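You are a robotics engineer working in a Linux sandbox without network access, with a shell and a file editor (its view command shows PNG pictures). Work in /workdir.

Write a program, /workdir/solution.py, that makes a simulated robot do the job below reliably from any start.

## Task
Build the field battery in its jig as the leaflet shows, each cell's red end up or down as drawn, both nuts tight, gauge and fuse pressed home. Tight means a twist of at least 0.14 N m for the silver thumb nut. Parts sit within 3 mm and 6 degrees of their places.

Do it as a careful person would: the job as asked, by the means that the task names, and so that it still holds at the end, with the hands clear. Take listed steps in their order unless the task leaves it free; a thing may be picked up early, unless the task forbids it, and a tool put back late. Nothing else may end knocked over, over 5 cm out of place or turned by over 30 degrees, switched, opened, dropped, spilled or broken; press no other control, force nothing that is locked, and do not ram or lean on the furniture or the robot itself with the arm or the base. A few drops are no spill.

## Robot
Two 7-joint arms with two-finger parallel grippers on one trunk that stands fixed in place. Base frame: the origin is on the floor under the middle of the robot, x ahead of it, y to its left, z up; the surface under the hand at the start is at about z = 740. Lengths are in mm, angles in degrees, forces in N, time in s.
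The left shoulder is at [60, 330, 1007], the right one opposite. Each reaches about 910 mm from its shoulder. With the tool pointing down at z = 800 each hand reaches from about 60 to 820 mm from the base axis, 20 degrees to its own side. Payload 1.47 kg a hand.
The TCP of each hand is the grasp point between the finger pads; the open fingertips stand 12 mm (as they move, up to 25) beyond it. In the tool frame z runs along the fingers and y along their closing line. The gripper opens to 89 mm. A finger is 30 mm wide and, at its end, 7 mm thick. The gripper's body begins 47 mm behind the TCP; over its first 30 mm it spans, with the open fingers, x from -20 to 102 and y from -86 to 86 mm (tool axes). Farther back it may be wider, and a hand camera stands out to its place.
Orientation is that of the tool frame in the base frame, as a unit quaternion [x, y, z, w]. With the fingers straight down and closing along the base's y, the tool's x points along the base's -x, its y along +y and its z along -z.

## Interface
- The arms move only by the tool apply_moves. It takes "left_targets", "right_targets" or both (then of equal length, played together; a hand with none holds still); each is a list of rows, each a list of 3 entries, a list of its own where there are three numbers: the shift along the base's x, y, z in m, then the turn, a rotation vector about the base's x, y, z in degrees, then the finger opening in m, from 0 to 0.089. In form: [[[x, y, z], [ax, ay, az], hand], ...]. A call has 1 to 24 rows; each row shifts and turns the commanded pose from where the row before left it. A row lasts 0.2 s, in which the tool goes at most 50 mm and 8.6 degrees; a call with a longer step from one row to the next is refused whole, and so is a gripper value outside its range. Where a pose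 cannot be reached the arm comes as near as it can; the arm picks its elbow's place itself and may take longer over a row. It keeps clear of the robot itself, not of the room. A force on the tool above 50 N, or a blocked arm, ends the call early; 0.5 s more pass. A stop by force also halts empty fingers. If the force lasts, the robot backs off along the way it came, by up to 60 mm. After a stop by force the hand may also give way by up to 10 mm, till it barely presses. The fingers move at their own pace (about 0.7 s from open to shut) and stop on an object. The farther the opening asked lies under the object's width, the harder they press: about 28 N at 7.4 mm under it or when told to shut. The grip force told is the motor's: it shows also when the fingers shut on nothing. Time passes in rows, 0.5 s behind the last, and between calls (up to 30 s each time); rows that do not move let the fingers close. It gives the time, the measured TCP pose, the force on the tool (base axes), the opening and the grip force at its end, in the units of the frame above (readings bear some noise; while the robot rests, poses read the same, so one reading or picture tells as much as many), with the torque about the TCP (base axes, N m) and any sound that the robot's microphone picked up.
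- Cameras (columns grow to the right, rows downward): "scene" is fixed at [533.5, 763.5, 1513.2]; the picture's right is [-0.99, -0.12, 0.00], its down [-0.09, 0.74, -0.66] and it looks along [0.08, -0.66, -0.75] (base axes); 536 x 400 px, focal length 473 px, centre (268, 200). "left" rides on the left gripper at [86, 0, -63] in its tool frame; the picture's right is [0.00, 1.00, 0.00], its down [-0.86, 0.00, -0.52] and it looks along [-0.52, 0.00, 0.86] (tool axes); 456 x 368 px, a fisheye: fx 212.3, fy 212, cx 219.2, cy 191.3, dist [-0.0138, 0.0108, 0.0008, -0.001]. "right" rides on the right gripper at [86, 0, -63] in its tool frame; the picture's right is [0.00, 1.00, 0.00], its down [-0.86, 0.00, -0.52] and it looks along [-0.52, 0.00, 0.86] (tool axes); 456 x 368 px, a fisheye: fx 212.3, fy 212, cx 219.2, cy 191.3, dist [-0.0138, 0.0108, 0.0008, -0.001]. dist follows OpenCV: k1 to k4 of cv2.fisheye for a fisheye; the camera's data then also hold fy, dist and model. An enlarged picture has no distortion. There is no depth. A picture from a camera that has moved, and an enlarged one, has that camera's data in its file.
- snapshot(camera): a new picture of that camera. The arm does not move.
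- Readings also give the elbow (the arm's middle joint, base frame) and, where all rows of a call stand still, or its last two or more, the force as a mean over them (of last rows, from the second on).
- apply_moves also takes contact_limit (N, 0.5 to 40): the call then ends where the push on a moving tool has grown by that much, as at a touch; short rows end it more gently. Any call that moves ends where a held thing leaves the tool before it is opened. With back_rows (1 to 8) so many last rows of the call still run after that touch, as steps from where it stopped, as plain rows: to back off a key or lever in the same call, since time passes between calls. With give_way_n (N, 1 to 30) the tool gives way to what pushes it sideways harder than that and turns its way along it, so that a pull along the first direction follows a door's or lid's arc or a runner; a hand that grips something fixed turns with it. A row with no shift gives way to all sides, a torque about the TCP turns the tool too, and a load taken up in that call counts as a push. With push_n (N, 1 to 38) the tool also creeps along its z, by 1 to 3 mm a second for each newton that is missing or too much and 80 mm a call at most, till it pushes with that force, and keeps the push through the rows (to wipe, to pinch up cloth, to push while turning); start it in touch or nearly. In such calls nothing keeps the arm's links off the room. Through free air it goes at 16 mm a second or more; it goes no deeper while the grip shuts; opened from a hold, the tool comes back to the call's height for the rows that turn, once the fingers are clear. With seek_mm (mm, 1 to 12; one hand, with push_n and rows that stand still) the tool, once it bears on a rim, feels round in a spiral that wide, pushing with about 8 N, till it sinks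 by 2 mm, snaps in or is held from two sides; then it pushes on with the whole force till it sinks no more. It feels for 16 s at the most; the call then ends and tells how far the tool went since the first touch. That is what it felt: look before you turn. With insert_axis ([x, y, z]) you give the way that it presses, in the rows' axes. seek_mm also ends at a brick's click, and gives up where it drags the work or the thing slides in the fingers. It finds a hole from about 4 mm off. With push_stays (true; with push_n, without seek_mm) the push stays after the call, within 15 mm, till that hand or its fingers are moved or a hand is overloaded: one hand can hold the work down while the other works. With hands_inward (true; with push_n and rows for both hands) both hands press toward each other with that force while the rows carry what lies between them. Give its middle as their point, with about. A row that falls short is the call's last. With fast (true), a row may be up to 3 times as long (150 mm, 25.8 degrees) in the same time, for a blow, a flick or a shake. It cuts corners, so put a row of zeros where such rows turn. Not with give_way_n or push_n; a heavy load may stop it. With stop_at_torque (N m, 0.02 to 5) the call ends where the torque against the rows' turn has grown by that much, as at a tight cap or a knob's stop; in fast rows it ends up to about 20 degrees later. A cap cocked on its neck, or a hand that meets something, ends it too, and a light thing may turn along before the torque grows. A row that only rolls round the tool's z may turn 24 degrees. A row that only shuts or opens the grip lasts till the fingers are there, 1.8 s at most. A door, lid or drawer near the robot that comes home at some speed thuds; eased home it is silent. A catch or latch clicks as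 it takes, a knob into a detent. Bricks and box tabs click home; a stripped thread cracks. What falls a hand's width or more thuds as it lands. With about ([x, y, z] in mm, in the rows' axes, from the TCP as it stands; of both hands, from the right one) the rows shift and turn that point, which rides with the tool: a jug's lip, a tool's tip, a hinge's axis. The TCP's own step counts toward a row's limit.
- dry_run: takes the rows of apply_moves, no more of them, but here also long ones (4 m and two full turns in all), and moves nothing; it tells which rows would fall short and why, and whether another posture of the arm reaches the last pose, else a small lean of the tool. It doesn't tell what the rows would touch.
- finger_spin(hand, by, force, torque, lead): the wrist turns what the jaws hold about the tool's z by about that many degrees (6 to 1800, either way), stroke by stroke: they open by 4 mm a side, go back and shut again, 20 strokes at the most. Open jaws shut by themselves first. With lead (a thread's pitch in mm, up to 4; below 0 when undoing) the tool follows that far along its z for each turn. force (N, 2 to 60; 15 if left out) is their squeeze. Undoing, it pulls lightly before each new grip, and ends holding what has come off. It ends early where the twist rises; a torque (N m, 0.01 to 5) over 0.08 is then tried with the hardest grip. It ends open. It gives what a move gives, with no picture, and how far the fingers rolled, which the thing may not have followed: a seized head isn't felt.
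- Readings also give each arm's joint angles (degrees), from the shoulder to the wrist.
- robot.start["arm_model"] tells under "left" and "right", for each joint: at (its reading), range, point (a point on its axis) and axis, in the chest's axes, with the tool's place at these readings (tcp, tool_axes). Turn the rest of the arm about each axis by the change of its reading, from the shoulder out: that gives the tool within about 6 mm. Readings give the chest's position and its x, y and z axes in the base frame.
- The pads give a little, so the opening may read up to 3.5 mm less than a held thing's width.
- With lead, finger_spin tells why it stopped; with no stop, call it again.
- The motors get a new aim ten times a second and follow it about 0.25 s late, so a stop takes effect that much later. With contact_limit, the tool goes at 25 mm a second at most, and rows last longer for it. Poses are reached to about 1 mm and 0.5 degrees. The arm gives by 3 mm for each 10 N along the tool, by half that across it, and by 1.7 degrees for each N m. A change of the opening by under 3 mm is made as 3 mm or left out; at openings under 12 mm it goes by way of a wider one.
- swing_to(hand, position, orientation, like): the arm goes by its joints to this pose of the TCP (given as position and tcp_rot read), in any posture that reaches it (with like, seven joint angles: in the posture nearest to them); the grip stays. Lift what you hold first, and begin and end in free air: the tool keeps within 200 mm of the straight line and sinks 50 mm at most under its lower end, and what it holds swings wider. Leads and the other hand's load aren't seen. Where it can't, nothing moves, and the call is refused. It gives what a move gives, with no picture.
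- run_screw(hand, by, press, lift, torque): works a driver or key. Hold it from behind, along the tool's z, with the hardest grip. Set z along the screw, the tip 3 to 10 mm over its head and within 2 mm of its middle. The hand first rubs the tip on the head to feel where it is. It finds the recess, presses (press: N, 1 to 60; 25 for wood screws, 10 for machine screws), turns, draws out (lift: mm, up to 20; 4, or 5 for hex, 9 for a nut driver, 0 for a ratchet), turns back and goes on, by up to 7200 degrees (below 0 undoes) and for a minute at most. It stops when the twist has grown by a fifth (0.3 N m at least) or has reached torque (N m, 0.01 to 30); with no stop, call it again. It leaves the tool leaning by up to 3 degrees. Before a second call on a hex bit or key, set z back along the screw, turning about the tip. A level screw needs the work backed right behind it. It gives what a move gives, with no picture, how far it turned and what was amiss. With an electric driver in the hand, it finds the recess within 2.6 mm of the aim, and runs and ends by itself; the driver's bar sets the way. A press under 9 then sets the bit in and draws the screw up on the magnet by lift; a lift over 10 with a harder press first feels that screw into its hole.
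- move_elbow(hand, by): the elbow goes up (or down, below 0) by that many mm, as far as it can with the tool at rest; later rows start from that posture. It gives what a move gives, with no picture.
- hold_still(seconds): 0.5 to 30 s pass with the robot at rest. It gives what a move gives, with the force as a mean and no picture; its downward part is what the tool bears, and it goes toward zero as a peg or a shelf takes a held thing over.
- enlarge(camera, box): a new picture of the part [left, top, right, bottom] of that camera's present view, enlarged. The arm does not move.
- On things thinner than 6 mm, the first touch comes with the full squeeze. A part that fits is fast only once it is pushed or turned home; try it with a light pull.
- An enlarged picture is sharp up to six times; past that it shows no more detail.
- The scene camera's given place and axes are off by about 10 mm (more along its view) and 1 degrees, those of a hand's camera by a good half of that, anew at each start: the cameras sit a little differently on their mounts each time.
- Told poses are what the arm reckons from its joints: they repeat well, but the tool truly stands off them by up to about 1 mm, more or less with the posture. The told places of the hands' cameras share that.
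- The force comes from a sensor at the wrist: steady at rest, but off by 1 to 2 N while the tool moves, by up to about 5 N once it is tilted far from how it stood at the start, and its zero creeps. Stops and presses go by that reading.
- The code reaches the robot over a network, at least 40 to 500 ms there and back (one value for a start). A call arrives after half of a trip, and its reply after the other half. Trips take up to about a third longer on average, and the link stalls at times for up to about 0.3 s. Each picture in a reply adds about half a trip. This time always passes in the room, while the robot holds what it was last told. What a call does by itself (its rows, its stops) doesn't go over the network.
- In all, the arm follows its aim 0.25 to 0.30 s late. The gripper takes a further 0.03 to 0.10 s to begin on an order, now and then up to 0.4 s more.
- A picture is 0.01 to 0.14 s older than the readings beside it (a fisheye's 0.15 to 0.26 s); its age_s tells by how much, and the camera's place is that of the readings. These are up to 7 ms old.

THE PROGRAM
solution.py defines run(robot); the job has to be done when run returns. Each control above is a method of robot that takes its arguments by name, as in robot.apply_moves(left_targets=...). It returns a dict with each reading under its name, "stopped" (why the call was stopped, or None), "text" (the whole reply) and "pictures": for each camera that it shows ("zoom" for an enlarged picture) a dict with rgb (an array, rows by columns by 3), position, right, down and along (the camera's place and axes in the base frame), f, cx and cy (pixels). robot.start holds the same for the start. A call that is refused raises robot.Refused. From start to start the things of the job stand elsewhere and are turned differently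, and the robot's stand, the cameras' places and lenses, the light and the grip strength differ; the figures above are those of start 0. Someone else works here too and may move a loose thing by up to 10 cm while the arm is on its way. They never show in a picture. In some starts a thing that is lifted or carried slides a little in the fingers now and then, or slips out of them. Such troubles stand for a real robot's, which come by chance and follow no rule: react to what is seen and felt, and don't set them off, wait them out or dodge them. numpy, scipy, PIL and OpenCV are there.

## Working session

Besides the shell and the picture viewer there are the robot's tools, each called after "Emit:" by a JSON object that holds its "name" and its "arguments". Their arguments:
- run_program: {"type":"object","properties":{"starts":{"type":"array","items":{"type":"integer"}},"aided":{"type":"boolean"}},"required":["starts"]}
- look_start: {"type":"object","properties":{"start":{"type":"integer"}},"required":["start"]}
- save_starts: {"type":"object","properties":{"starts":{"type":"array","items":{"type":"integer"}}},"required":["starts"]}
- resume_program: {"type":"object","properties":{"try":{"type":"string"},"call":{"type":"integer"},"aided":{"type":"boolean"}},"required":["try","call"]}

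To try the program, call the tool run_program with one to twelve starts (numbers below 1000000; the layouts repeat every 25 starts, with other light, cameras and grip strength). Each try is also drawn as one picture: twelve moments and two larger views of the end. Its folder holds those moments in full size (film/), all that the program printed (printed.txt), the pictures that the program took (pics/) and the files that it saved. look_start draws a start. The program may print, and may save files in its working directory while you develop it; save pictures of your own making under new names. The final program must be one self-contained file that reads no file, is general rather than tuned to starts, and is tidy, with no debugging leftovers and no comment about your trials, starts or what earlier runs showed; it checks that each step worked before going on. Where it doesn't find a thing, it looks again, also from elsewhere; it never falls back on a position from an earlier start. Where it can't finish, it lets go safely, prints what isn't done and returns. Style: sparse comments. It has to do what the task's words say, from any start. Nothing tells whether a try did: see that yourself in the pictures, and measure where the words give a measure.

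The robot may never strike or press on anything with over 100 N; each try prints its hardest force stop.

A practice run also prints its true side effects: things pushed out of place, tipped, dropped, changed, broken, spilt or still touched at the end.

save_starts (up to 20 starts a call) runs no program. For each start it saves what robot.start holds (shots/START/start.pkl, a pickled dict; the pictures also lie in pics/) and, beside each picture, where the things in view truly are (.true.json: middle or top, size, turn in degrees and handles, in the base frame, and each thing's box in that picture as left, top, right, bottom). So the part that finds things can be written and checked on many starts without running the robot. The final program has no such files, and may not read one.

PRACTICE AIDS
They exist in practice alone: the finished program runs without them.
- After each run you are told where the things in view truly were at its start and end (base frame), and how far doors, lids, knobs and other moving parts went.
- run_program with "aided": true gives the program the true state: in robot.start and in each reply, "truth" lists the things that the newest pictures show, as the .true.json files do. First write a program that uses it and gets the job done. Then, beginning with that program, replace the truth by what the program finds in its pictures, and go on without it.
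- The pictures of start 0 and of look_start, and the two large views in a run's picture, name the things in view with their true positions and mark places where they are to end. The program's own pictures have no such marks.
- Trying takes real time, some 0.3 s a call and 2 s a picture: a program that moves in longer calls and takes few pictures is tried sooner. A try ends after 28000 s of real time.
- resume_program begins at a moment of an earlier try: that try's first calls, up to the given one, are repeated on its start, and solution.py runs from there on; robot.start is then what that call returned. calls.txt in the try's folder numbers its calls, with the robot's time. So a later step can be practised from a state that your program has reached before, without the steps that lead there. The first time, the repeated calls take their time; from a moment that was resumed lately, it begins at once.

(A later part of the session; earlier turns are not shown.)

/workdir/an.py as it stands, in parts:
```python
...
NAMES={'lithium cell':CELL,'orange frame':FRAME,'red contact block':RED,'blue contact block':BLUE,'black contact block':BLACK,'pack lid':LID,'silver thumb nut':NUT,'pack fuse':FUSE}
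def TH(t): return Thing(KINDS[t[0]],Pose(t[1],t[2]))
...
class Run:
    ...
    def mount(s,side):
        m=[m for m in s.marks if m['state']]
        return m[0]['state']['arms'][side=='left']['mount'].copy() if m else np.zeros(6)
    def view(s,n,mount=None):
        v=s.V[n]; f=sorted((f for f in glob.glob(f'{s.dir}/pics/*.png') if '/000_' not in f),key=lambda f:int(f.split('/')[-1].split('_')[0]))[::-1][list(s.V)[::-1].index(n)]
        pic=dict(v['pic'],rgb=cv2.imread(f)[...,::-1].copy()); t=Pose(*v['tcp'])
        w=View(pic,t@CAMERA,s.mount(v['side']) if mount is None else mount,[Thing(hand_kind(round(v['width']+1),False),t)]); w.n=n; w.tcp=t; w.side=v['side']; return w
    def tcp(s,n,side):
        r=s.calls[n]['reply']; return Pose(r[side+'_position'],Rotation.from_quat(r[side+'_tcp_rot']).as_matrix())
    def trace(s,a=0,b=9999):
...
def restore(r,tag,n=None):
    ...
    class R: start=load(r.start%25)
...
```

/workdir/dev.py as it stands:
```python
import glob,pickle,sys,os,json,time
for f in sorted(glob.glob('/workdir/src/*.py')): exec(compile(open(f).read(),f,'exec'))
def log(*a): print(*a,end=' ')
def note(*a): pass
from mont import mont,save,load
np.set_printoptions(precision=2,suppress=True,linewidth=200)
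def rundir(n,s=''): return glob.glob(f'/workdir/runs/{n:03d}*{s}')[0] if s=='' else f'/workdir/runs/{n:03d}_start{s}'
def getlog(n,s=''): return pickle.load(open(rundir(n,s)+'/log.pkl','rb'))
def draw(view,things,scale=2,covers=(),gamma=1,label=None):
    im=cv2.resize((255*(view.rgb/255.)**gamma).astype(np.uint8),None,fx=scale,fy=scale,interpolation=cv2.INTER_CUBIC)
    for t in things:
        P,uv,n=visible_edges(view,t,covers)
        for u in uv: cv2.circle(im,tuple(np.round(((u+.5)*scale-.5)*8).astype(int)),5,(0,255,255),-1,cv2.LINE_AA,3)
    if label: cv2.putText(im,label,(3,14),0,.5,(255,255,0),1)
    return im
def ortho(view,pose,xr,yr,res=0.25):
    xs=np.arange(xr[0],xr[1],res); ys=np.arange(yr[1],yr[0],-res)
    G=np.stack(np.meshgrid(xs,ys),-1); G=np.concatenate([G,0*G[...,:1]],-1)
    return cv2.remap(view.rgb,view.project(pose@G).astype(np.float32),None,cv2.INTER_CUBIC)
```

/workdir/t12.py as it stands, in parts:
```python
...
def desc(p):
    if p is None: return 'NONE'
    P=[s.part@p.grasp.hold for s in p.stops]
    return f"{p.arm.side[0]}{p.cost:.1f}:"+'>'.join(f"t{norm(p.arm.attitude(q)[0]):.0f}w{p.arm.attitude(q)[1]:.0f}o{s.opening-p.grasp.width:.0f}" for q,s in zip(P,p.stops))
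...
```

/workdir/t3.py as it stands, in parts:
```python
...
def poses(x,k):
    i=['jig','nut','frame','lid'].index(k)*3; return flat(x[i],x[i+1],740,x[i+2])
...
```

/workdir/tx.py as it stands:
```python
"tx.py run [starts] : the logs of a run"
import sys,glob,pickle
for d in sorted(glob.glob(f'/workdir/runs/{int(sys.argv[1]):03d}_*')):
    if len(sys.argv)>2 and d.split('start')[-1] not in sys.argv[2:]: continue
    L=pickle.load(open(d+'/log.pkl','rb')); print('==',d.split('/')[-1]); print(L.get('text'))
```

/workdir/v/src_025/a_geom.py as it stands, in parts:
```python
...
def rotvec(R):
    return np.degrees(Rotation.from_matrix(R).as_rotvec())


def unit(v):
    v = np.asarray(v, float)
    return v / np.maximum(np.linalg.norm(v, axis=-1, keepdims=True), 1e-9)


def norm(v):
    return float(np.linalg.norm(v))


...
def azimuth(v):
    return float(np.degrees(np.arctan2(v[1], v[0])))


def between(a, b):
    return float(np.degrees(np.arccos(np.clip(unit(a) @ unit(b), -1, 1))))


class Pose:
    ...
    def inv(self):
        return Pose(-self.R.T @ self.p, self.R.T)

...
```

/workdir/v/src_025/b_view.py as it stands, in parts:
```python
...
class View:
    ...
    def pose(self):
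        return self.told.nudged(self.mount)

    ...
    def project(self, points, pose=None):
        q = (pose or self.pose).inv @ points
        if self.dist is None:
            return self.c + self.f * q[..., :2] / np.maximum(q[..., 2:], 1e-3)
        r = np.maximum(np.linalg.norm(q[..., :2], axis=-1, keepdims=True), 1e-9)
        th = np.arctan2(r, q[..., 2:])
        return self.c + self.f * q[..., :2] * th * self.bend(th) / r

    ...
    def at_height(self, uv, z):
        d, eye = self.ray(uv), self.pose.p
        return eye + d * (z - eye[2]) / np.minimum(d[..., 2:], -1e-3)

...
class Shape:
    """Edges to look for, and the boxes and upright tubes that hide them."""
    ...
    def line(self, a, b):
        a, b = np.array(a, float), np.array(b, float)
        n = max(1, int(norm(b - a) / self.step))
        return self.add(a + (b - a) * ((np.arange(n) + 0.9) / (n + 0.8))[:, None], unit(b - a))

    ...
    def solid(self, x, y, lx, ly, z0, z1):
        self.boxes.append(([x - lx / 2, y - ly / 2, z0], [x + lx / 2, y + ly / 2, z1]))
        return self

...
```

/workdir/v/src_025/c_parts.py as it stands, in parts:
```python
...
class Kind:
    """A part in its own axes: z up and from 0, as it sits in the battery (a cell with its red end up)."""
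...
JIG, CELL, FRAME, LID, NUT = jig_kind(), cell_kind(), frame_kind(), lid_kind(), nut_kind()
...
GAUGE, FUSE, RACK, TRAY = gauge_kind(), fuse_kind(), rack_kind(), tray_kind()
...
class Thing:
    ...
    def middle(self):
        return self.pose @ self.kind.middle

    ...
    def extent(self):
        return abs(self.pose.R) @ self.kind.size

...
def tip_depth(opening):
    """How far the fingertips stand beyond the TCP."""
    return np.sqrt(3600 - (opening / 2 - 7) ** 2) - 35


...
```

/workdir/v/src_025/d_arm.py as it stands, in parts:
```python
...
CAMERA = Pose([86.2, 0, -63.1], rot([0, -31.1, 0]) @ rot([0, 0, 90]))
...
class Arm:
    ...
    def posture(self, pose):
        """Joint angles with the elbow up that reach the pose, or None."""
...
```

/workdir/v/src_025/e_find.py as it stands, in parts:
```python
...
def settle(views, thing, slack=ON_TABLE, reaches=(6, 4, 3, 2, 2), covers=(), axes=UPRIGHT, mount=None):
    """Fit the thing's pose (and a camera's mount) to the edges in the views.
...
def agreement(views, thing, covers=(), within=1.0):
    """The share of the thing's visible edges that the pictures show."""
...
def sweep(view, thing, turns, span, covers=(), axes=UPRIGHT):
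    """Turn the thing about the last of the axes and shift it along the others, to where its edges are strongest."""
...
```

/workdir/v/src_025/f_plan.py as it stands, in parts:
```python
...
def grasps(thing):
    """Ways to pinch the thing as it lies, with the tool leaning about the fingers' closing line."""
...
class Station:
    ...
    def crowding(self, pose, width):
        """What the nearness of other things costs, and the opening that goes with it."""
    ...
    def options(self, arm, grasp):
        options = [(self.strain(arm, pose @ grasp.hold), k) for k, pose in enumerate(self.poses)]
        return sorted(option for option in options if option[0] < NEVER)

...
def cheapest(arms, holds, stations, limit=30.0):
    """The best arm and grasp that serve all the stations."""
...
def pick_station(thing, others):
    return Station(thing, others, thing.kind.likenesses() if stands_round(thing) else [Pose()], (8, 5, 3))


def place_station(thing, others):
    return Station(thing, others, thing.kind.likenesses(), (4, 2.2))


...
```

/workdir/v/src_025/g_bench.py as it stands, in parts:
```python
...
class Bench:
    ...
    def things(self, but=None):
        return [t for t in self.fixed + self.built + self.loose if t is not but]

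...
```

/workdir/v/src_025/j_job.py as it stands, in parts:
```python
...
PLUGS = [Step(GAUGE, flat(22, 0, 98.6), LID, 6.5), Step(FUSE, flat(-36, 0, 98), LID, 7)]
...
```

```bash
cd /workdir; python - <<'E' | cut -c1-150
from an import *
r=Run(25,7); r.trace(518,534); r.trace(584,596); r.trace(645,656); r.trace(700,712); r.trace(756,767)
for n in (517,597,644,646):
    if 'truth' in r.calls[n].get('reply',{}): print(n,[(t['name'][:8],t['centre'],t['tilt']) for t in r.calls[n]['reply']['truth'] if 'nut' in t['name'] or 'lid' in t['name']])
E
```

```text
518 apply r 3 d=0.9,2.0,-9.5 w=0 g=34 {'contact_limit': 5} > 638.0,-253.1,883.2 F=0.6,0.1,-0.4 M=0.00,0.05,0.01 w=34.0 g=0.1 
519 enlarge
520 apply r 3 d=0.1,0.2,-19.0 w=0 g=34 {'contact_limit': 5} > 637.7,-253.1,864.3 F=0.8,0.3,-0.1 M=-0.03,0.09,0.01 w=34.0 g=0.1 
521 apply r 1 d=0.0,0.0,0.0 w=0 g=30  > 637.8,-253.1,864.5 F=0.8,0.3,-0.1 M=-0.03,0.08,0.01 w=30.0 g=0.1 
522 apply r 14 d=0.2,0.1,0.2 w=80 g=30  > 638.1,-253.1,864.6 F=0.7,0.2,-0.4 M=-0.02,0.07,0.01 w=30.0 g=0.1 
523 apply r 1 d=0.0,0.0,0.0 w=0 g=16  > 638.1,-253.1,864.7 F=0.4,0.2,-0.3 M=-0.01,0.06,0.01 w=21.6 g=13.0 
524 apply r 21 d=0.0,0.1,-0.4 w=160 g=16 {'stop_at_torque': 0.09} > 637.9,-255.4,864.2 F=-0.3,-3.8,1.1 M=-0.08,0.08,0.03 w=21.6 g=13.3 
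525 apply r 1 d=0.0,0.0,0.0 w=0 g=30  > 637.7,-255.3,864.1 F=0.8,0.1,-0.4 M=0.01,0.08,0.01 w=30.0 g=0.1 
526 apply r 24 d=0.3,2.6,0.4 w=160 g=30  > 638.3,-250.4,864.4 F=0.7,0.2,-0.5 M=-0.02,0.07,0.00 w=30.0 g=0.0 
527 apply r 1 d=0.0,0.0,0.0 w=0 g=16  > 638.3,-250.6,864.5 F=0.4,-0.2,-0.2 M=-0.04,0.07,-0.01 w=21.2 g=12.0 
528 apply r 21 d=-0.1,-2.4,-0.2 w=160 g=16 {'stop_at_torque': 0.09} > 638.6,-257.2,864.1 F=0.0,-6.2,1.1 M=-0.08,0.04,0.03 w=20.8 g=11.1 
529 apply r 1 d=0.0,0.0,0.0 w=0 g=30  > 638.5,-257.3,864.1 F=0.8,0.1,-0.3 M=-0.01,0.08,0.00 w=30.4 g=0.1 
530 apply r 24 d=-0.4,4.4,0.5 w=160 g=30  > 638.5,-247.9,864.2 F=0.7,0.1,-0.5 M=-0.01,0.07,0.01 w=30.4 g=0.2 
531 apply r 1 d=0.0,0.0,0.0 w=0 g=16  > 638.6,-248.0,864.2 F=0.7,0.0,-0.6 M=0.00,0.07,0.01 w=21.6 g=12.4 
532 apply r 21 d=-0.4,-4.9,0.0 w=160 g=16 {'stop_at_torque': 0.09} > 637.6,-258.5,864.3 F=1.2,-6.2,-0.7 M=-0.14,0.11,0.04 w=20.8 g=12.0 
533 apply r 1 d=0.0,0.0,0.0 w=0 g=30  > 637.7,-258.6,864.2 F=0.8,-0.1,-0.5 M=0.02,0.08,0.01 w=30.4 g=0.2 
534 apply r 24 d=0.5,5.7,0.3 w=160 g=30  > 638.1,-247.4,865.0 F=0.8,0.1,-0.5 M=-0.02,0.09,0.01 w=30.4 g=0.0 
584 apply r 21 d=0.1,-5.2,-0.3 w=160 g=16 {'stop_at_torque': 0.09} > 638.5,-257.4,864.4 F=1.7,-5.1,0.3 M=-0.17,0.02,0.01 w=20.8 g=13.5 
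585 apply r 1 d=0.0,0.0,0.0 w=0 g=30  > 638.4,-257.4,864.3 F=0.2,0.1,-0.5 M=-0.02,0.01,-0.01 w=30.4 g=0.0 
586 apply r 24 d=-0.3,4.6,0.2 w=160 g=30  > 637.7,-248.3,864.5 F=0.5,0.0,-0.7 M=-0.01,0.03,0.00 w=30.4 g=0.1 
587 apply r 1 d=0.0,0.0,0.0 w=0 g=16  > 638.0,-248.4,864.6 F=0.6,0.1,-0.7 M=-0.02,0.04,0.01 w=22.0 g=15.3 
588 apply r 21 d=0.4,-4.5,-0.3 w=160 g=16 {'stop_at_torque': 0.09} > 638.3,-257.7,864.2 F=0.6,-6.3,-0.1 M=-0.05,0.10,0.03 w=21.2 g=13.0 
589 apply r 1 d=0.0,0.0,0.0 w=0 g=30  > 638.2,-257.8,864.1 F=0.4,0.2,-0.5 M=-0.02,0.04,0.00 w=30.4 g=0.1 
590 apply r 24 d=-0.1,4.9,0.4 w=160 g=30  > 637.9,-248.2,865.2 F=0.2,-0.1,-0.5 M=0.02,0.02,0.00 w=30.4 g=0.0 
591 apply r 1 d=0.0,0.0,0.0 w=0 g=16  > 638.0,-248.3,865.3 F=-0.3,-0.6,1.6 M=0.03,0.03,-0.01 w=22.0 g=14.8 
592 apply r 21 d=0.2,-4.6,-1.0 w=160 g=16 {'stop_at_torque': 0.09} > 638.6,-257.2,864.4 F=-0.1,-5.0,2.1 M=-0.08,-0.02,0.03 w=20.8 g=13.1 
593 apply r 1 d=0.0,0.0,0.0 w=0 g=34  > 638.4,-257.4,864.3 F=0.2,-0.1,-0.5 M=0.03,-0.01,0.00 w=33.5 g=0.1 
594 apply r 11 d=-0.4,4.4,0.0 w=80 g=34  > 637.9,-248.6,863.9 F=-0.3,-1.6,-0.5 M=0.01,-0.01,-0.01 w=33.5 g=0.5 
595 apply r 2 d=0.0,-0.0,29.2 w=0 g=34  > 637.6,-248.3,893.1 F=0.2,-0.1,-0.7 M=0.02,0.01,0.00 w=33.5 g=0.1 
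596 apply r 10 d=38.0,162.3,-0.2 w=14 g=34  > 675.3,-85.6,893.2 F=0.3,-0.1,-0.4 M=0.02,0.02,0.01 w=33.5 g=0.1 
645 apply r 3 d=-1.2,-0.5,-9.5 w=0 g=34 {'contact_limit': 5} > 636.6,-253.5,883.0 F=0.3,-0.1,-0.4 M=0.02,0.03,0.01 w=34.4 g=0.0 
646 enlarge
647 apply r 3 d=0.1,0.2,-18.9 w=0 g=34 {'contact_limit': 5} > 636.5,-253.3,863.9 F=0.2,0.0,-0.4 M=0.01,0.00,0.01 w=34.4 g=0.0 
648 apply r 1 d=0.0,0.0,0.0 w=0 g=30  > 636.5,-253.4,864.0 F=0.1,0.0,-0.3 M=0.01,-0.01,0.01 w=30.4 g=0.1 
649 apply r 14 d=0.2,0.1,0.4 w=80 g=30  > 636.7,-253.5,864.4 F=0.3,-0.1,-0.5 M=0.02,0.01,0.00 w=30.4 g=0.0 
650 apply r 1 d=0.0,0.0,0.0 w=0 g=0  > 637.4,-253.3,864.7 F=2.1,0.1,-0.3 M=0.02,0.00,0.01 w=22.0 g=26.0 
651 apply r 1 d=-0.1,0.1,-0.0 w=3 g=0  > 637.6,-253.3,864.7 F=1.9,-0.1,-0.1 M=0.02,0.03,0.04 w=22.0 g=26.2 
652 apply r 1 d=-0.2,0.0,-0.0 w=3 g=0  > 637.3,-253.2,864.8 F=2.6,-1.1,-0.4 M=0.01,-0.05,0.03 w=22.0 g=25.8 
653 apply r 1 d=-0.1,-0.0,-0.1 w=3 g=0  > 637.0,-253.2,864.9 F=2.6,-1.4,-0.4 M=0.01,-0.02,0.05 w=22.0 g=25.9 
654 apply r 1 d=-0.0,-0.0,-0.1 w=3 g=0  > 637.6,-253.3,864.7 F=2.3,-1.7,-0.1 M=0.04,-0.09,0.05 w=22.0 g=25.8 
655 apply r 1 d=-0.2,0.0,-0.0 w=3 g=0  > 637.2,-253.2,864.8 F=2.6,-1.4,-0.1 M=0.02,-0.06,0.04 w=22.0 g=26.1 
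656 apply r 1 d=-0.1,-0.0,-0.1 w=3 g=0  > 637.0,-253.1,864.9 F=3.5,-0.1,-0.5 M=-0.06,-0.17,0.05 w=22.0 g=25.8 
700 apply r 1 d=-0.0,0.1,0.1 w=3 g=0  > 636.5,-253.4,863.8 F=1.8,-5.2,-0.3 M=-0.13,-0.04,0.07 w=20.8 g=25.8 
701 apply r 1 d=0.1,0.0,0.1 w=3 g=0  > 636.6,-253.4,863.7 F=1.0,-6.3,-0.4 M=-0.13,-0.07,0.06 w=20.8 g=25.4 
702 apply r 1 d=0.1,0.0,0.1 w=3 g=0  > 636.9,-253.4,863.7 F=0.9,-6.8,0.1 M=-0.04,-0.05,0.06 w=20.8 g=25.9 
703 apply r 1 d=0.0,0.0,0.1 w=3 g=0  > 637.1,-253.3,863.7 F=0.7,-6.6,0.2 M=-0.11,0.04,0.06 w=20.8 g=26.1 
704 apply r 1 d=0.0,0.0,0.0 w=0 g=30  > 637.1,-253.3,863.6 F=0.2,-0.2,-0.4 M=0.04,0.01,0.01 w=30.4 g=0.1 
705 apply r 23 d=-0.1,0.0,0.6 w=159 g=30  > 636.8,-249.1,865.1 F=0.1,-0.2,-0.4 M=0.03,-0.02,0.00 w=30.4 g=0.0 
706 apply r 1 d=0.0,0.0,0.0 w=0 g=0  > 637.0,-248.9,865.3 F=2.2,0.0,0.1 M=0.05,-0.04,0.00 w=22.0 g=25.6 
707 apply r 1 d=0.1,-4.2,-0.6 w=3 g=0  > 637.0,-250.0,865.3 F=3.6,3.7,0.1 M=0.10,-0.08,0.07 w=22.0 g=25.6 
708 apply r 1 d=-0.1,-3.2,-0.7 w=3 g=0  > 637.1,-251.0,865.3 F=3.9,6.1,1.4 M=0.15,-0.11,0.03 w=21.6 g=25.9 
709 apply r 1 d=-0.2,-2.2,-0.8 w=3 g=0  > 637.1,-252.5,865.5 F=4.3,7.5,1.2 M=0.22,-0.10,-0.03 w=21.6 g=26.1 
710 apply r 1 d=-0.0,-0.2,-0.2 w=3 g=0  > 637.3,-253.0,865.4 F=4.2,7.5,2.1 M=0.19,-0.11,-0.02 w=21.2 g=25.8 
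711 apply r 1 d=-0.1,-0.1,-0.2 w=3 g=0  > 637.3,-253.2,865.2 F=4.4,7.2,2.1 M=0.19,-0.06,0.06 w=20.8 g=25.1 
712 apply r 1 d=-0.1,-0.0,-0.2 w=3 g=0  > 637.3,-253.0,865.1 F=5.5,6.4,2.0 M=0.12,-0.11,0.07 w=20.8 g=25.6 
756 apply r 1 d=0.7,1.0,1.2 w=3 g=0  > 637.3,-253.3,864.4 F=-3.0,-18.4,4.5 M=-0.37,0.01,0.13 w=21.2 g=25.7 
757 apply r 1 d=-0.1,0.0,-0.0 w=3 g=0  > 637.7,-253.2,864.3 F=-0.9,-16.6,3.6 M=-0.29,0.03,0.11 w=21.2 g=26.1 
758 apply r 1 d=-0.2,-0.0,-0.0 w=3 g=0  > 637.7,-253.2,864.2 F=-1.3,-16.7,4.2 M=-0.41,0.14,0.15 w=21.2 g=25.8 
759 apply r 1 d=-0.2,-0.0,-0.0 w=3 g=0  > 637.4,-253.1,864.2 F=-0.2,-17.7,4.0 M=-0.46,0.11,0.19 w=21.2 g=25.4 
760 apply r 1 d=0.0,0.0,0.0 w=0 g=30  > 637.2,-253.8,862.4 F=0.0,-0.2,-0.3 M=0.03,-0.02,0.00 w=30.0 g=0.1 
761 apply r 23 d=-0.3,0.6,2.2 w=159 g=30  > 634.6,-238.6,866.3 F=-1.6,-1.7,1.6 M=0.03,0.04,-0.08 w=30.4 g=0.0 
762 apply r 1 d=0.0,0.0,0.0 w=0 g=0  > 635.1,-237.4,866.6 F=-2.0,1.2,1.4 M=0.09,0.03,-0.01 w=0.0 g=21.3 
763 apply r 1 d=0.0,0.0,0.0 w=0 g=34  > 635.4,-238.8,866.3 F=-1.8,-1.6,1.8 M=0.02,-0.03,-0.07 w=34.4 g=0.0 
764 apply r 1 d=0.0,0.0,0.0 w=0 g=34  > 635.2,-238.7,866.3 F=-2.0,-1.9,1.5 M=0.01,-0.03,-0.07 w=34.4 g=0.1 
765 apply r 11 d=1.9,-14.7,-2.0 w=81 g=34  > 637.2,-250.9,866.3 F=-1.4,2.1,3.8 M=0.03,0.00,0.09 w=36.0 g=2.1 
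766 apply r 2 d=0.0,-0.0,26.8 w=0 g=34  > 637.5,-253.8,891.2 F=0.1,-0.4,-0.4 M=0.06,-0.01,0.00 w=34.0 g=0.1 
  -- end
767 apply r 1 d=0.0,0.0,1.9 w=0 g=34  > 637.3,-253.3,892.9 F=0.1,-0.2,-0.5 M=0.02,-0.02,0.00 w=34.0 g=0.2 
517 [('pack lid', [657.0, -170.0, 836.0], 0), ('silver t', [676.0, -86.0, 844.0], 0), ('silver t', [638.0, -254.0, 847.0], 0)]
597 [('pack lid', [657.0, -170.0, 836.0], 0), ('silver t', [676.0, -86.0, 844.0], 0), ('silver t', [638.0, -254.0, 843.0], 0)]
644 [('pack lid', [656.0, -170.0, 836.0], 0), ('silver t', [675.0, -86.0, 843.0], 0), ('silver t', [638.0, -254.0, 843.0], 0)]
646 [('pack lid', [656.0, -170.0, 836.0], 0), ('silver t', [675.0, -86.0, 843.0], 0), ('silver t', [638.0, -254.0, 843.0], 0)]
```

```bash
cd /workdir; cat > t18.py <<'E'
from an import *
def finger_kind(opening):
    s, w, t = Shape(1.0), opening / 2, tip_depth(opening)
    for j in (-1, 1):
        s.solid(0, j * (w + 4), 28, 5, t - 38, t - 3)
        s.line([-14.5, j * w, t - 6], [-14.5, j * w, t - 35]).line([-11, j * w, t - 1.4], [13, j * w, t - 1.4])
        s.line([15.9, j * (w + 7), t - 3], [15.9, j * (w + 7), t - 15])
        for z in (t - 2.45, t - 39.8):
            s.line([15.9, j * (w + 3), z], [15.9, j * (w + 6.4), z])
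    return Kind("fingers", s, (0, 0, 0))
FINGERS=finger_kind(88.8)
def tv(v): v.told=CAMERA; v.fingers=[]; v.mount=np.zeros(6); return v
def fcal(V):
    found=[]
    for d in(-8,-4,0,4,8):
        f=sweep(V[0],Thing(FINGERS,Pose(CAMERA.R[:,2]*d)),[0],12,(),CAMERA.R); settle(V[:1],f,(5,5,5,1,1,1),(6,4,3,2)); found.append(f)
    f=max(found,key=lambda f:agreement(V[:1],f)); settle(V,f,(5,5,5,1,1,1),(6,4,3,2,2))
    m=CAMERA.inv@f.pose.inv@CAMERA; return np.r_[m.p,rotvec(m.R)],agreement(V,f)
def check(r,side,m):
    E=[]
    for f in r.fits:
        n=f['views'][0]
        if tuple(f['slack'] or ())!=(5,5,0,0,0,5) or r.V[n]['side']!=side: continue
        t=TH(f['after']); T=[u for u in r.calls[n]['reply'].get('truth',[]) if NAMES.get(u['name']) is t.kind]
        if not T: continue
        v=r.view(n); uv=v.project(t.middle+Z*t.extent[2]*.4); v.mount=m; p=v.at_height(uv,t.middle[2]+t.extent[2]*.4)
        e=min((p-u['centre'] for u in T),key=lambda e:norm(e[:2])); a=unit(v.tcp.R[:,1]*[1,1,0])
        if norm(e[:2])<8: E.append((norm(v.pose.p-p),e@np.cross(Z,a),e@a))
    E=np.array(E); o=''
    for k in(E[:,0]<150,E[:,0]>200): o+=f' {np.median(E[k,1]):5.1f}±{E[k,1].std():.1f} {np.median(E[k,2]):5.1f}±{E[k,2].std():.1f} |'
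    return o
if __name__=='__main__':
  for s in(7,21):
    r=Run(26,s); r0=Run(25,s)
    for side in('right','left'):
        V=[tv(r.view(n,np.zeros(6))) for n,v in r.V.items() if v['side']==side and v['width']>80]
        m,a=fcal(V); m1,a1=fcal(V[:1]); print(s,side,m,round(a,2),m1-m,m-r0.mount(side)); print('   old',check(r0,side,r0.mount(side)),'\n   new',check(r0,side,m))
        J=Thing(JIG,Pose(*r0.marks[0]['state']['frame'])); o=''
        for n in [n for n,v in r0.V.items() if v['side']==side][1:5]:
            v=r0.view(n); j=settle([v],Thing(JIG,J.pose),(10,10,10,3,3,3),(6,4,3,2,2)); c=v.pose.inv@j.pose; v.mount=m; d=J.pose.inv@v.pose@c; o+=f' {d.p.round(1)}{rotvec(d.R).round(1)}'
        print('  ',o)
E
time python t18.py
```

```text
7 right [-6.36 -0.35 -5.78  0.32 -0.61 -0.16] 0.98 [-0.05  0.32 -0.02  0.2   0.02 -0.02] [ 1.41  0.94  0.57  0.12 -0.18 -0.6 ]
   old    0.4±0.6  -1.1±0.5 |   0.3±0.4  -0.4±0.3 | 
   new   -0.2±0.6   0.2±0.5 |  -0.2±0.4   0.0±0.2 |
    [ 0.6  0.  -0.7][-0.  -0.1  0.6] [-0.4 -0.6 -0.4][-0.   0.2  0.6] [ 0.  -0.1 -0.7][-0.2 -0.1  0.5] [-0.6 -0.1 -0.8][-0.1  0.1  0.7]
7 left [ 2.73  0.41  3.39 -0.42 -0.44 -0.1 ] 0.98 [-0.06  0.36 -0.07  0.26  0.02 -0.  ] [-0.44 -0.31  0.16 -0.14  0.11 -0.15]
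   old   -0.3±0.4   0.3±0.3 |  -0.1±0.0   0.1±0.0 | 
   new   -0.3±0.4   0.2±0.3 |  -0.4±0.0   0.3±0.0 |
    [-0.5 -0.4 -0.2][-0.1  0.1  0.5] [ 0.5 -0.8 -0.6][-0.1 -0.1  0.5] [-0.3 -0.7 -0.6][-0.3 -0.   0.8] [-0.1 -0.4 -0.6][-0.2 -0.   0.5]
21 right [-4.59 -3.82 -6.01 -0.12 -0.62 -0.32] 0.98 [ 0.02  0.27 -0.07  0.17 -0.01 -0.01] [ 0.4  -0.07  1.01 -0.16 -0.11  0.  ]
   old   -0.2±0.5  -0.1±0.4 |  -0.1±0.4   0.1±0.4 | 
   new   -0.2±0.4  -0.0±0.4 |  -0.8±0.5   0.1±0.3 |
    [ 0.7  0.6 -1.2][ 0.1 -0.2 -0. ] [-0.8 -0.3 -1.2][-0.   0.2  0. ] [ 1.3 -0.5 -1. ][-0.2 -0.3 -0.3] [-0.4 -0.2 -1.4][-0.2  0.1  0.1]
21 left [-1.88 -1.8  -1.5  -0.63 -0.05  0.06] 0.98 [-0.09  0.23 -0.05  0.14  0.04 -0.02] [-2.87  1.52  0.13  0.12  0.47  0.69]
   old    0.9±1.4   2.8±0.7 |   0.8±0.2   1.1±1.0 | 
   new   -0.3±1.5   0.5±0.7 |  -0.3±0.3   0.0±0.8 |
    [ 0.   0.9 -0.2][ 0.2  0.1 -0.1] [ 1.9  0.  -0.6][ 0.  -0.2 -0.2] [ 1.5 -0.5 -0.8][-0.3  0.  -0.1] [1.3 0.4 0.5][-0.  -0.  -0.3]
real	0m4.232s
user	0m4.211s
sys	0m0.132s
```

```bash
cd /workdir; for s in 5 6 8 11 15 20 23; do echo == $s; python tx.py 25 $s | grep -E "^pick (gauge|fuse)|^press|TROUB|GAVE" | sed -E 's/ s[01]\.[0-9]+\/[01]\.[0-9]//g; s/truth [0-9]+//; s/\/[0-9]+ / /g' | uniq -w 45 | cut -c1-420; done
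```

```text
== 5
pick gauge right 2.9 tilt 10 @731 m1.02 a0.63 m1.02 a0.68 10.8:0 9.1:2 9.1:6 9.1:9 9.0:12 8.8:14 8.8:15 8.7:16 8.7:18 8.6:18 8.6:19 m0.83 a0.80 m0.83 a0.89 10.6:-0 8.7:2 7.6:5 7.2:8 7.1:12 7.1:14 6.5:14 5.4:14 5.2:15 2.1:13 2.1:15 2.1:16 2.1:17 2.1:18 2.1:19  5.3:3 5.2:6 5.2:9 5.2:13 5.2:16 5.2:18 5.2:19 5.2:21 5.2:22 5.2:23 5.2:24 5.2:25 
press right 10 -0.5 @810 
TROUBLE there is no way to bring a fuse to its place @811 
GAVE UP there is no way to bring a fuse to its place @811 
== 6
pick gauge right 3.0 tilt 0 @777 m1.09 a0.75 m1.11 a0.67 10.5:-0 10.2:4 10.1:6 10.0:10 10.0:13 10.0:16 10.0:16 9.9:18 9.7:19 9.6:18 9.4:19 m0.96 a0.64 m0.97 a0.71 10.2:-0 9.5:3 9.5:7 9.4:10 9.4:14 9.4:15 9.4:15 9.3:17 9.3:17 9.3:19 8.6:20 m0.94 a0.80 m1.00 a0.70 10.3:-0 9.0:2 8.9:6 8.8:10 8.7:13 8.6:15 8.6:16 8.6:17 8.5:18 8.4:19 8.3:19 8.3:21 
TROUBLE the gauge does not go into its place @851 put down m0.80 end -0.7 
pick gauge right 2.4 tilt 0 @859 m1.04 a0.77 m1.03 a0.65 11.1:1 9.9:3 9.3:7 9.2:10 8.8:13 8.1:13 7.8:15 6.8:15 4.1:13 4.1:16 4.0:17 4.0:18 4.0:19  5.7:4 5.6:7 5.6:11 5.5:15 5.5:17 5.4:19 5.4:21 5.4:23 5.4:24 5.4:25 
press right 0 -0.2 @913 
TROUBLE there is no way to bring a fuse to its place @914 
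GAVE UP there is no way to bring a fuse to its place @914 
== 8
pick gauge right 3.3 tilt 10 @715 m0.90 a0.73 m0.89 a0.72 10.6:1 9.2:3 8.6:6 8.1:8 8.0:10 6.6:12 5.8:14 3.5:12 3.5:15 3.5:16 3.4:17 3.4:18 3.4:19  5.5:3 5.5:7 5.5:11 5.4:14 5.4:17 5.4:19 5.4:20 5.4:20 5.4:22 5.3:23 5.3:24 
press right 0 -0.3 @772 
pick fuse right 16.2 tilt 10 @773 m1.37 a0.86 m1.16 a0.90 11.6:2 11.3:6 10.9:10 10.4:12 9.9:14 8.4:13 8.0:15 4.7:14 4.7:14 4.6:15 4.5:17 4.5:18 4.2:19 4.2:19 4.2:20  5.6:3 5.5:6 5.5:9 5.5:11 5.4:14 5.3:16 5.2:19 5.2:20 5.1:21 5.1:22 5.2:23 5.2:24 
press right 10 -0.3 @832 
== 11
pick gauge right 4.2 tilt 40 @726 m1.00 a0.89 m1.01 a0.88 10.9:-0 8.8:2 7.3:6 6.8:9 5.6:10 4.7:14 4.6:14 1.9:13 1.9:15 1.8:16 1.8:17 1.8:19 1.7:20  5.7:3 5.7:7 5.6:11 5.6:13 5.5:17 5.5:19 5.5:19 5.5:22 5.5:23 5.5:24 
press right 0 -0.1 @780 
pick fuse right 15.5 tilt 10 @781 m0.88 a0.80 m0.84 a0.83 11.5:2 10.6:5 9.9:7 8.5:10 8.1:12 7.4:14 7.1:15 4.1:13 4.1:14 3.9:17 3.9:17 3.7:18 3.2:20  5.6:3 5.8:6 5.7:9 5.5:12 5.5:15 5.4:17 5.3:19 5.3:20 5.0:21 5.0:22 5.0:23 4.9:24 4.8:25 
press right 10 -0.4 @838 
== 15
TROUBLE the cell does not go into its place @301 put down m1.00 end 2.7 
TROUBLE the lid does not go into its place @693 put down m0.85 end 3.0 
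TROUBLE the lid does not go into its place @957 put down m0.86 end 3.0 
TROUBLE the lid does not go into its place @1161 put down m0.86 end 2.9 
pick gauge right 6.5 tilt 10 @1738 m1.05 a0.52 m1.07 a0.46 10.6:-0 7.7:1 7.7:5 7.6:8 7.5:12 7.4:14 7.4:15 7.4:18 7.3:18 7.3:19 7.3:20 m1.07 a0.55 m1.07 a0.65 10.4:0 7.6:1 7.5:4 7.4:8 7.4:11 7.3:14 7.2:16 7.2:17 7.2:18 7.1:19 m1.07 a0.51 m1.05 a0.63 10.8:-0 7.6:0 7.5:4 7.6:7 7.5:11 7.5:13 7.4:15 7.4:17 7.4:18 7.3:19 7.3:20 
TROUBLE the gauge does not go into its place @1811 put down m0.94 end -2.8 
pick gauge left 2.6 tilt 20 @1819 m1.04 a0.81 m1.00 a0.89 11.2:1 10.0:3 9.5:6 9.1:9 8.2:10 8.2:13 7.1:14 6.8:15 4.2:13 4.2:16 4.2:17 4.1:17 4.1:18 4.1:19  6.6:4 6.5:7 6.5:10 6.5:14 6.4:18 6.4:20 6.4:20 6.4:22 6.4:23 6.4:24 
press right 10 0.5 @1877 
pick fuse right 9.4 tilt 0 @1878 
TROUBLE something is in the way to the fuse @1883 fus2.37 
pick fuse right 9.3 tilt 0 @1888 m1.05 a0.75 m0.92 a0.73 11.7:0 8.8:1 8.3:4 7.5:7 7.2:10 5.6:12 5.1:13 4.6:15 1.7:13 1.7:15 1.6:16 1.5:17 1.4:18 1.4:19  6.0:3 5.9:6 5.7:9 5.5:11 5.5:13 5.3:16 5.3:19 5.1:21 5.1:21 5.1:22 5.3:23 5.3:24 
press left 15 -0.0 @1949 
== 20
TROUBLE the lid is not where it was @388 lid1.95 
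pick gauge right 4.2 tilt 20 @790 m1.04 a0.70 m1.07 a0.86 10.6:0 9.1:3 8.8:5 8.7:9 8.2:12 7.6:13 6.7:14 5.8:14 3.1:13 3.0:15 3.0:16 3.0:18 3.0:18 3.0:20  5.8:4 5.8:7 5.7:10 5.7:14 5.7:17 5.7:19 5.6:20 5.6:22 5.6:24 5.6:24 
press right 10 -0.1 @846 
pick fuse right 4.9 tilt 0 @847 put down m0.77 >0.90 end -0.5 
pick fuse left 4.9 tilt 0 @867 m1.05 a0.85 m1.06 a0.83 11.5:1 10.3:3 9.5:6 8.9:9 7.5:11 7.0:13 6.6:14 3.4:12 3.3:14 3.2:15 3.1:17 2.9:18 1.5:18 0.4:18 -0.2:19  5.5:3 5.4:6 5.3:8 5.1:11 5.0:14 4.9:17 4.9:18 4.7:20 4.7:21 4.7:22 4.6:23 4.6:24 4.6:25 
press left 15 -0.7 @927 
== 23
TROUBLE the red block is not where it was @305 red2.27 
pick gauge right 3.8 tilt 10 @740 m0.97 a0.68 m0.96 a0.87 10.1:0 8.8:2 8.2:5 7.4:8 7.4:11 7.2:13 6.6:14 6.3:16 2.6:14 2.6:14 2.6:16 2.6:18 2.5:18 2.5:20  5.7:3 5.7:6 5.6:10 5.6:13 5.6:17 5.6:19 5.6:21 5.5:22 5.6:23 5.6:23 5.5:25 
press right 10 -0.1 @797 
pick fuse right 9.0 tilt 40 @798 put down m0.94 end -0.3 
pick fuse left 4.9 tilt 0 @818 m0.95 a0.80 m0.92 a0.83 57.0:0 55.3:-0 52.3:-0 49.3:0 46.9:0 46.8:0 43.4:0 41.3:0 38.3:0 36.4:0 33.2:0 33.2:0 31.4:-0 28.4:0 25.2:0 22.3:0 20.4:-0 20.3:0 18.2:-0 15.1:0 
TROUBLE swing_to was refused: it found no way there; nothing moved @864 put down m0.82 end 0.1 
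pick fuse left 4.9 tilt 0 @871 m0.97 a0.76 m1.13 a0.80 11.7:0 10.1:3 9.1:6 8.6:8 7.4:10 6.7:12 6.2:14 6.0:15 3.1:13 3.0:13 3.0:11 3.0:9 3.1:5 3.2:-3 3.2:-3 3.4:-6 3.5:-0 3.5:-5 3.6:2 3.5:-1  5.2:3 5.1:6 5.1:9 4.8:12 4.7:14 4.6:17 4.5:18 4.5:20 4.5:22 4.4:23 4.2:24 4.4:25 
press left 15 -0.7 @934 
```

```bash
cd /workdir; cat > t19.py <<'E'
from an import *
from t12 import desc
for s,tag in ((5,'trouble'),(6,'end'),(8,'step16'),(15,'step16'),(20,'step16'),(23,'step16')):
    r=Run(25,s); b=restore(r,tag); st=PLUGS[1]; goal=Thing(FUSE,b.jig.pose@st.seat); t=[t for t in b.loose if t.kind is FUSE][0]; o=b.things(but=t)
    print(s,'jig',b.jig.pose.p[:2],'fuse',t.middle,(b.frame.inv@t.middle),azimuth(t.pose.R[:,2]),[(x.kind.name,(b.frame.inv@x.middle).round()[:2].tolist()) for x in b.fixed[1:]])
    H=grasps(t); pk=pick_station(t,o); pl=place_station(goal,o)
    for a in b.arms:
        print('  ',a.side,'pick',desc(cheapest([a],H,[pk])),'place',desc(cheapest([a],H,[pl])),'both',desc(cheapest([a],H,[pk,pl])))
    if s in(5,6):
        for a in b.arms:
            c=[]
            for g in H:
                for cost,k in pl.options(a,g):
                    p=pl.poses[k]@g.hold; c.append((round(between(p.R[:,2],-Z)),round(cost,1),round(pl.crowding(p,g.width)[0],1),a.posture(p) is not None))
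            print('    ',sorted(set(c))[:14])
E
python t19.py
```

```text
5 jig [706.18 -21.01] fuse [ 622.53 -122.76  742.14] [117.26 -60.01   2.14] 39.02265788106392 [('leaflet', [15.0, 214.0]), ('rack', [-219.0, -162.0]), ('tray', [215.0, 8.0])]
   right pick NONE place r5.0:t90w-41o8 both NONE
   left pick NONE place l4.8:t90w14o8 both NONE
     [(20, 1.9, np.float64(0.2), True), (20, 1.9, inf, True), (60, 0.2, inf, True), (70, 0.2, inf, True), (80, 0.2, np.float64(9.5), True), (80, 0.2, inf, True), (90, 0.2, np.float64(0.3), True), (90, 0.2, np.float64(1.1), True), (90, 0.2, np.float64(9.5), True), (90, 0.2, inf, False)]
     [(60, 0.0, inf, True), (70, 0.0, inf, True), (80, 0.0, np.float64(9.5), True), (80, 0.0, inf, True), (90, 0.0, np.float64(0.3), True), (90, 0.0, np.float64(1.1), True), (90, 0.0, np.float64(9.5), True), (90, 0.0, inf, True)]
6 jig [ 655.52 -119.56] fuse [ 373.99 -116.67  742.27] [  57.63 -275.59    2.27] 88.74075012983069 [('leaflet', [10.0, 214.0]), ('rack', [-223.0, -118.0]), ('tray', [215.0, 9.0])]
   right pick NONE place r9.9:t20w144o8 both NONE
   left pick NONE place l4.9:t90w23o8 both NONE
     [(20, 2.1, np.float64(0.2), True), (20, 2.1, inf, True), (60, 0.1, inf, True), (70, 0.1, inf, True), (80, 0.1, np.float64(9.5), True), (80, 0.1, inf, True), (90, 0.1, np.float64(0.3), False), (90, 0.1, np.float64(1.1), False), (90, 0.1, np.float64(9.5), False), (90, 0.1, inf, False)]
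     [(60, 0.1, inf, True), (70, 0.1, inf, True), (80, 0.1, np.float64(9.5), True), (80, 0.1, inf, True), (90, 0.1, np.float64(0.3), True), (90, 0.1, np.float64(1.1), True), (90, 0.1, np.float64(9.5), True), (90, 0.1, inf, True)]
8 jig [707.56 -70.51] fuse [ 587.04 -266.93  742.6 ] [217.71 -75.54   2.6 ] 15.022694910552996 [('leaflet', [27.0, 214.0]), ('rack', [-204.0, -167.0]), ('tray', [216.0, 9.0])]
   right pick r2.6:t0w8o16 place r9.8:t20w142o8 both r16.2:t10w8o16>t80w-38o8
   left pick l6.5:t30w-26o16 place l4.9:t90w17o8 both NONE
15 jig [705.98 -22.27] fuse [ 757.36 -249.03  742.7 ] [208.3  103.29   2.7 ] -86.31563710045229 [('leaflet', [-7.0, 214.0]), ('rack', [-219.0, -105.0]), ('tray', [213.0, 14.0])]
   right pick r4.4:t20w-3o16 place r5.0:t90w-42o8 both r9.4:t0w-91o10>t90w-42o8
   left pick NONE place l4.8:t90w13o8 both NONE
20 jig [707.21 -21.32] fuse [ 699.41 -268.5   742.8 ] [243.09  45.46   2.8 ] -111.36313289739454 [('leaflet', [13.0, 204.0]), ('rack', [-187.0, -165.0]), ('tray', [216.0, -6.0])]
   right pick r4.9:t0w-26o16 place r5.0:t90w-41o8 both NONE
   left pick NONE place l4.8:t90w14o8 both NONE
23 jig [706.75 -20.65] fuse [ 865.67 -227.84  742.72] [167.49 200.33   2.72] -102.68431524516785 [('leaflet', [-108.0, 189.0]), ('rack', [-205.0, -166.0]), ('tray', [215.0, 10.0])]
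   right pick r9.0:t40w-20o6 place r5.0:t90w-42o8 both NONE
   left pick NONE place l4.8:t90w14o8 both NONE
```

```bash
cd /workdir; python - <<'E' | cut -c1-210
from an import *
r=Run(25,23); r.trace(830,842); r.trace(858,868); r.trace(884,890); r.trace(899,912)
for n in (833,834,836,838,859,862,886,890,899,903,909):
    R=r.calls[n].get('reply',{}); print(n,R.get('left_joint angles'),R.get('left_elbow'))
print(r.calls[834]['reply']['text'][:600]); print(np.array(r.log['start']['arm_model']['left']['range']).T)
for s in (8,11,15,20):
    r=Run(25,s); n=[c['n'] for c in r.calls.values() if c['args'].get('contact_limit')==2.5][-1]; R=r.calls[n]['reply']; sd='left' if 'left_targets' in r.calls[n]['args'] else 'right'; print(s,sd,R[sd+'_joint angles'],R[sd+'_elbow'],R[sd+'_position'])
E
```

```text
830 enlarge
831 apply l 3 d=0.0,0.0,20.0 w=0 g=7  > 559.4,-16.9,786.4 F=0.1,-0.9,0.3 M=0.16,0.01,-0.01 w=19.1 g=28.1 
832 apply l 6 d=0.0,0.0,108.2 w=0 g=7  > 558.7,-17.2,894.6 F=0.3,-0.9,0.3 M=0.15,0.02,-0.01 w=19.1 g=28.3 
833 apply l 18 d=132.2,35.6,32.1 w=95 g=7  > 691.7,17.6,929.0 F=0.1,-0.3,0.6 M=0.04,0.07,0.04 w=19.1 g=28.3 
834 enlarge
835 apply l 4 d=0.4,1.6,-50.8 w=2 g=7 {'contact_limit': 6} > 691.7,17.8,928.9 F=0.0,-0.4,0.8 M=0.05,0.09,0.06 w=19.1 g=28.0 
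836 enlarge
837 apply l 2 d=0.7,2.8,-52.7 w=2 g=7  > 691.6,17.6,922.2 F=0.2,-0.1,0.8 M=0.05,0.10,0.01 w=19.1 g=27.8 
838 apply l 3 d=0.0,0.0,0.0 w=0 g=7  > 691.6,17.8,921.9 F=0.5,-0.7,1.0 M=0.05,0.12,0.09 w=19.1 g=28.0 
839 apply l 4 d=0.0,0.0,-3.0 w=0 g=7  > 691.1,17.2,919.2 F=0.5,-0.6,0.5 M=0.04,0.04,0.07 w=19.1 g=27.9 
840 apply l 4 d=0.0,-0.0,-3.0 w=0 g=7  > 691.1,17.1,917.5 F=0.8,-0.5,0.2 M=0.03,0.01,0.05 w=19.1 g=28.2 
841 apply l 4 d=0.1,-0.0,-3.0 w=0 g=7  > 691.5,16.6,914.5 F=0.6,-0.4,0.8 M=0.04,0.10,0.05 w=19.1 g=27.7 
842 apply l 4 d=0.0,-0.0,-3.0 w=0 g=7  > 691.4,16.1,911.5 F=0.4,-0.6,0.8 M=0.04,0.10,0.08 w=19.1 g=27.9 
858 apply l 4 d=0.0,-0.0,-3.0 w=0 g=7  > 691.2,13.6,877.3 F=0.1,-0.7,0.5 M=0.04,0.06,0.10 w=19.1 g=27.8 
859 apply l 6 d=-0.7,-3.9,15.2 w=3 g=7  > 690.4,9.6,892.2 F=0.5,-0.6,0.3 M=0.04,0.03,0.07 w=19.1 g=27.9 
860 apply l 3 d=0.0,0.0,-11.0 w=0 g=7  > 690.5,9.5,881.4 F=0.3,-0.7,0.6 M=0.04,0.07,0.10 w=19.1 g=27.6 
861 apply l 2 d=0.1,-0.1,35.2 w=0 g=7  > 690.2,10.8,915.7 F=0.4,-0.1,0.6 M=0.04,0.08,0.01 w=19.1 g=27.9 
862 apply l 7 d=2.2,9.8,11.0 w=8 g=7  > 692.4,17.5,926.0 F=0.2,-0.6,0.6 M=0.03,0.05,0.07 w=19.1 g=27.9 
863 apply l 5 d=-141.4,50.0,120.0 w=0 g=7  > 579.0,57.9,1021.8 F=0.5,-0.4,0.6 M=0.05,0.06,0.04 w=19.1 g=27.9 
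864 swing_to REFUSED swing_to was refused: it found no way there; nothing moved
  -- trouble
865 apply l 18 d=-20.6,-76.7,-127.3 w=94 g=7  > 558.2,-18.7,895.0 F=0.0,-1.1,0.3 M=0.17,-0.02,-0.01 w=19.1 g=28.4 
866 enlarge
867 apply l 6 d=0.1,-0.0,-113.1 w=0 g=7  > 558.1,-19.1,781.6 F=0.0,-1.2,0.1 M=0.18,-0.01,0.00 w=19.1 g=28.0 
868 apply l 5 d=0.0,0.0,-12.1 w=0 g=7 {'contact_limit': 5} > 558.7,-18.9,769.4 F=0.1,-1.4,0.0 M=0.21,0.00,0.00 w=19.1 g=27.9 
884 apply l 6 d=0.0,0.3,108.3 w=0 g=7  > 559.1,-17.2,895.4 F=0.0,-0.9,0.1 M=0.14,0.00,-0.01 w=19.1 g=27.4 
885 apply l 18 d=132.3,36.1,31.4 w=95 g=7  > 691.0,19.5,926.8 F=0.2,-0.7,0.6 M=0.03,0.06,0.10 w=19.1 g=27.8 
886 enlarge
887 apply l 4 d=0.7,0.9,-47.6 w=1 g=7 {'contact_limit': 6} > 692.2,20.6,878.8 F=0.2,-0.8,0.5 M=0.03,0.06,0.12 w=19.1 g=28.1 
888 enlarge
889 apply l 1 d=0.0,0.3,-2.0 w=0 g=7  > 692.2,20.7,876.7 F=0.4,-1.0,0.4 M=0.02,0.03,0.13 w=19.1 g=28.4 
890 apply l 3 d=0.0,0.0,0.0 w=0 g=7  > 692.2,20.7,876.8 F=0.2,-0.8,0.4 M=0.02,0.04,0.12 w=19.1 g=28.0 
899 apply l 4 d=-0.4,0.2,-1.1 w=0 g=7  > 692.1,20.6,865.8 F=-0.5,-0.6,13.6 M=0.01,-0.26,0.12 w=19.1 g=27.7 
900 apply l 4 d=-0.2,0.0,-1.7 w=0 g=7  > 692.0,20.6,865.7 F=0.5,-0.5,14.1 M=0.01,-0.24,0.09 w=19.1 g=27.8 
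901 apply l 4 d=0.0,0.1,-1.7 w=0 g=7  > 692.0,20.6,865.7 F=0.6,0.9,11.8 M=0.07,-0.20,0.16 w=19.1 g=27.8 
902 apply l 4 d=0.1,0.4,-2.4 w=0 g=7  > 692.0,20.5,865.7 F=0.5,0.6,9.3 M=0.06,-0.18,0.11 w=19.1 g=28.2 
903 apply l 4 d=0.0,0.3,-3.0 w=0 g=7  > 692.1,20.5,865.8 F=-2.3,-0.4,2.1 M=0.08,0.06,0.11 w=19.1 g=27.5 stopped in row 3 (left hand): the arm was blocked (hand on something o
904 apply l 4 d=0.0,0.2,-3.0 w=0 g=7  > 692.4,20.5,865.9 F=-2.6,-0.1,2.4 M=0.05,0.03,0.05 w=19.1 g=28.5 stopped in row 3 (left hand): the arm was blocked (hand on something o
905 apply l 4 d=-0.4,-0.1,-3.0 w=0 g=7  > 692.3,20.5,865.9 F=-1.4,-1.7,-2.8 M=0.05,0.17,0.04 w=19.1 g=28.0 
906 apply l 4 d=-0.4,-0.3,-3.0 w=0 g=7  > 692.4,20.6,866.1 F=-2.6,-0.1,2.4 M=0.02,0.01,0.05 w=19.1 g=27.5 stopped in row 4 (left hand): the arm was blocked (hand on something o
907 apply l 4 d=-0.2,-0.4,-3.0 w=0 g=7  > 692.9,20.5,866.2 F=-1.6,-0.2,0.2 M=0.06,0.11,0.06 w=19.1 g=27.9 
908 apply l 4 d=-0.5,0.1,-3.0 w=0 g=7  > 692.9,20.5,866.2 F=-0.3,-0.7,-4.8 M=0.07,0.17,0.06 w=19.1 g=27.8 
909 apply l 4 d=-0.2,-0.0,-3.0 w=0 g=7  > 693.0,20.6,866.3 F=-2.5,-0.4,2.1 M=0.03,0.04,0.09 w=19.1 g=27.6 stopped in row 2 (left hand): the arm was blocked (hand on something o
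910 apply l 4 d=-0.7,0.1,-3.0 w=0 g=7  > 692.8,20.6,866.2 F=-1.8,-1.5,-0.6 M=0.04,0.13,0.08 w=19.1 g=27.0 
911 apply l 3 d=0.5,-0.1,2.9 w=0 g=7  > 692.8,20.6,866.2 F=-2.3,-0.4,1.8 M=0.05,0.10,0.09 w=19.1 g=27.6 
912 apply l 3 d=0.0,0.0,0.0 w=0 g=7  > 692.8,20.6,866.2 F=-2.3,-0.3,1.7 M=0.05,0.10,0.07 w=19.1 g=27.8 
833 [-85.2, -115.9, 86.3, 99.5, 174.6, 16.3, -58.2] [89.9, 61.8, 882.0]
834 None None
836 None None
838 [-85.2, -116.9, 86.5, 99.1, 175.5, 15.8, -58.1] [89.9, 63.9, 877.8]
859 [-85.5, -107.9, 92.8, 94.9, 167.9, 11.1, -60.3] [91.0, 49.1, 915.0]
862 [-85.3, -115.5, 86.7, 99.2, 175.6, 16.1, -59.8] [90.0, 61.0, 884.0]
886 None None
890 [-115.4, -72.0, 138.5, 103.2, 32.1, -59.4, 27.6] [215.9, 82.1, 1059.9]
899 [-115.7, -75.3, 138.6, 100.8, 34.4, -60.7, 28.0] [218.9, 81.1, 1044.0]
903 [-115.5, -75.6, 138.2, 100.7, 34.8, -60.7, 28.3] [218.1, 80.0, 1041.8]
909 [-115.2, -75.9, 137.6, 100.6, 34.8, -60.4, 28.9] [217.0, 78.9, 1041.0]
2.98 times; it has an f, cx and cy of its own
[[-175. -116. -175.   -3. -175.  -95. -175.]
 [ 175.  118.  175.  181.  175.  178.  175.]]
8 right [49.8, 43.6, -14.0, 100.5, -113.1, 54.6, 152.5] [223.8, -156.0, 1184.1] [690.8, -30.6, 858.8]
11 right [55.2, 42.0, -24.5, 106.4, -115.5, 49.8, 160.6] [210.1, -152.1, 1193.0] [690.6, -80.6, 857.9]
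15 right [175.2, -85.6, -111.4, 96.4, -173.7, 104.1, 112.8] [357.1, -306.0, 1009.9] [689.9, 20.9, 864.2]
20 left [83.4, 102.8, -72.1, 107.1, 34.8, -42.3, 70.2] [142.2, 54.9, 927.0] [692.2, 20.4, 861.6]
```

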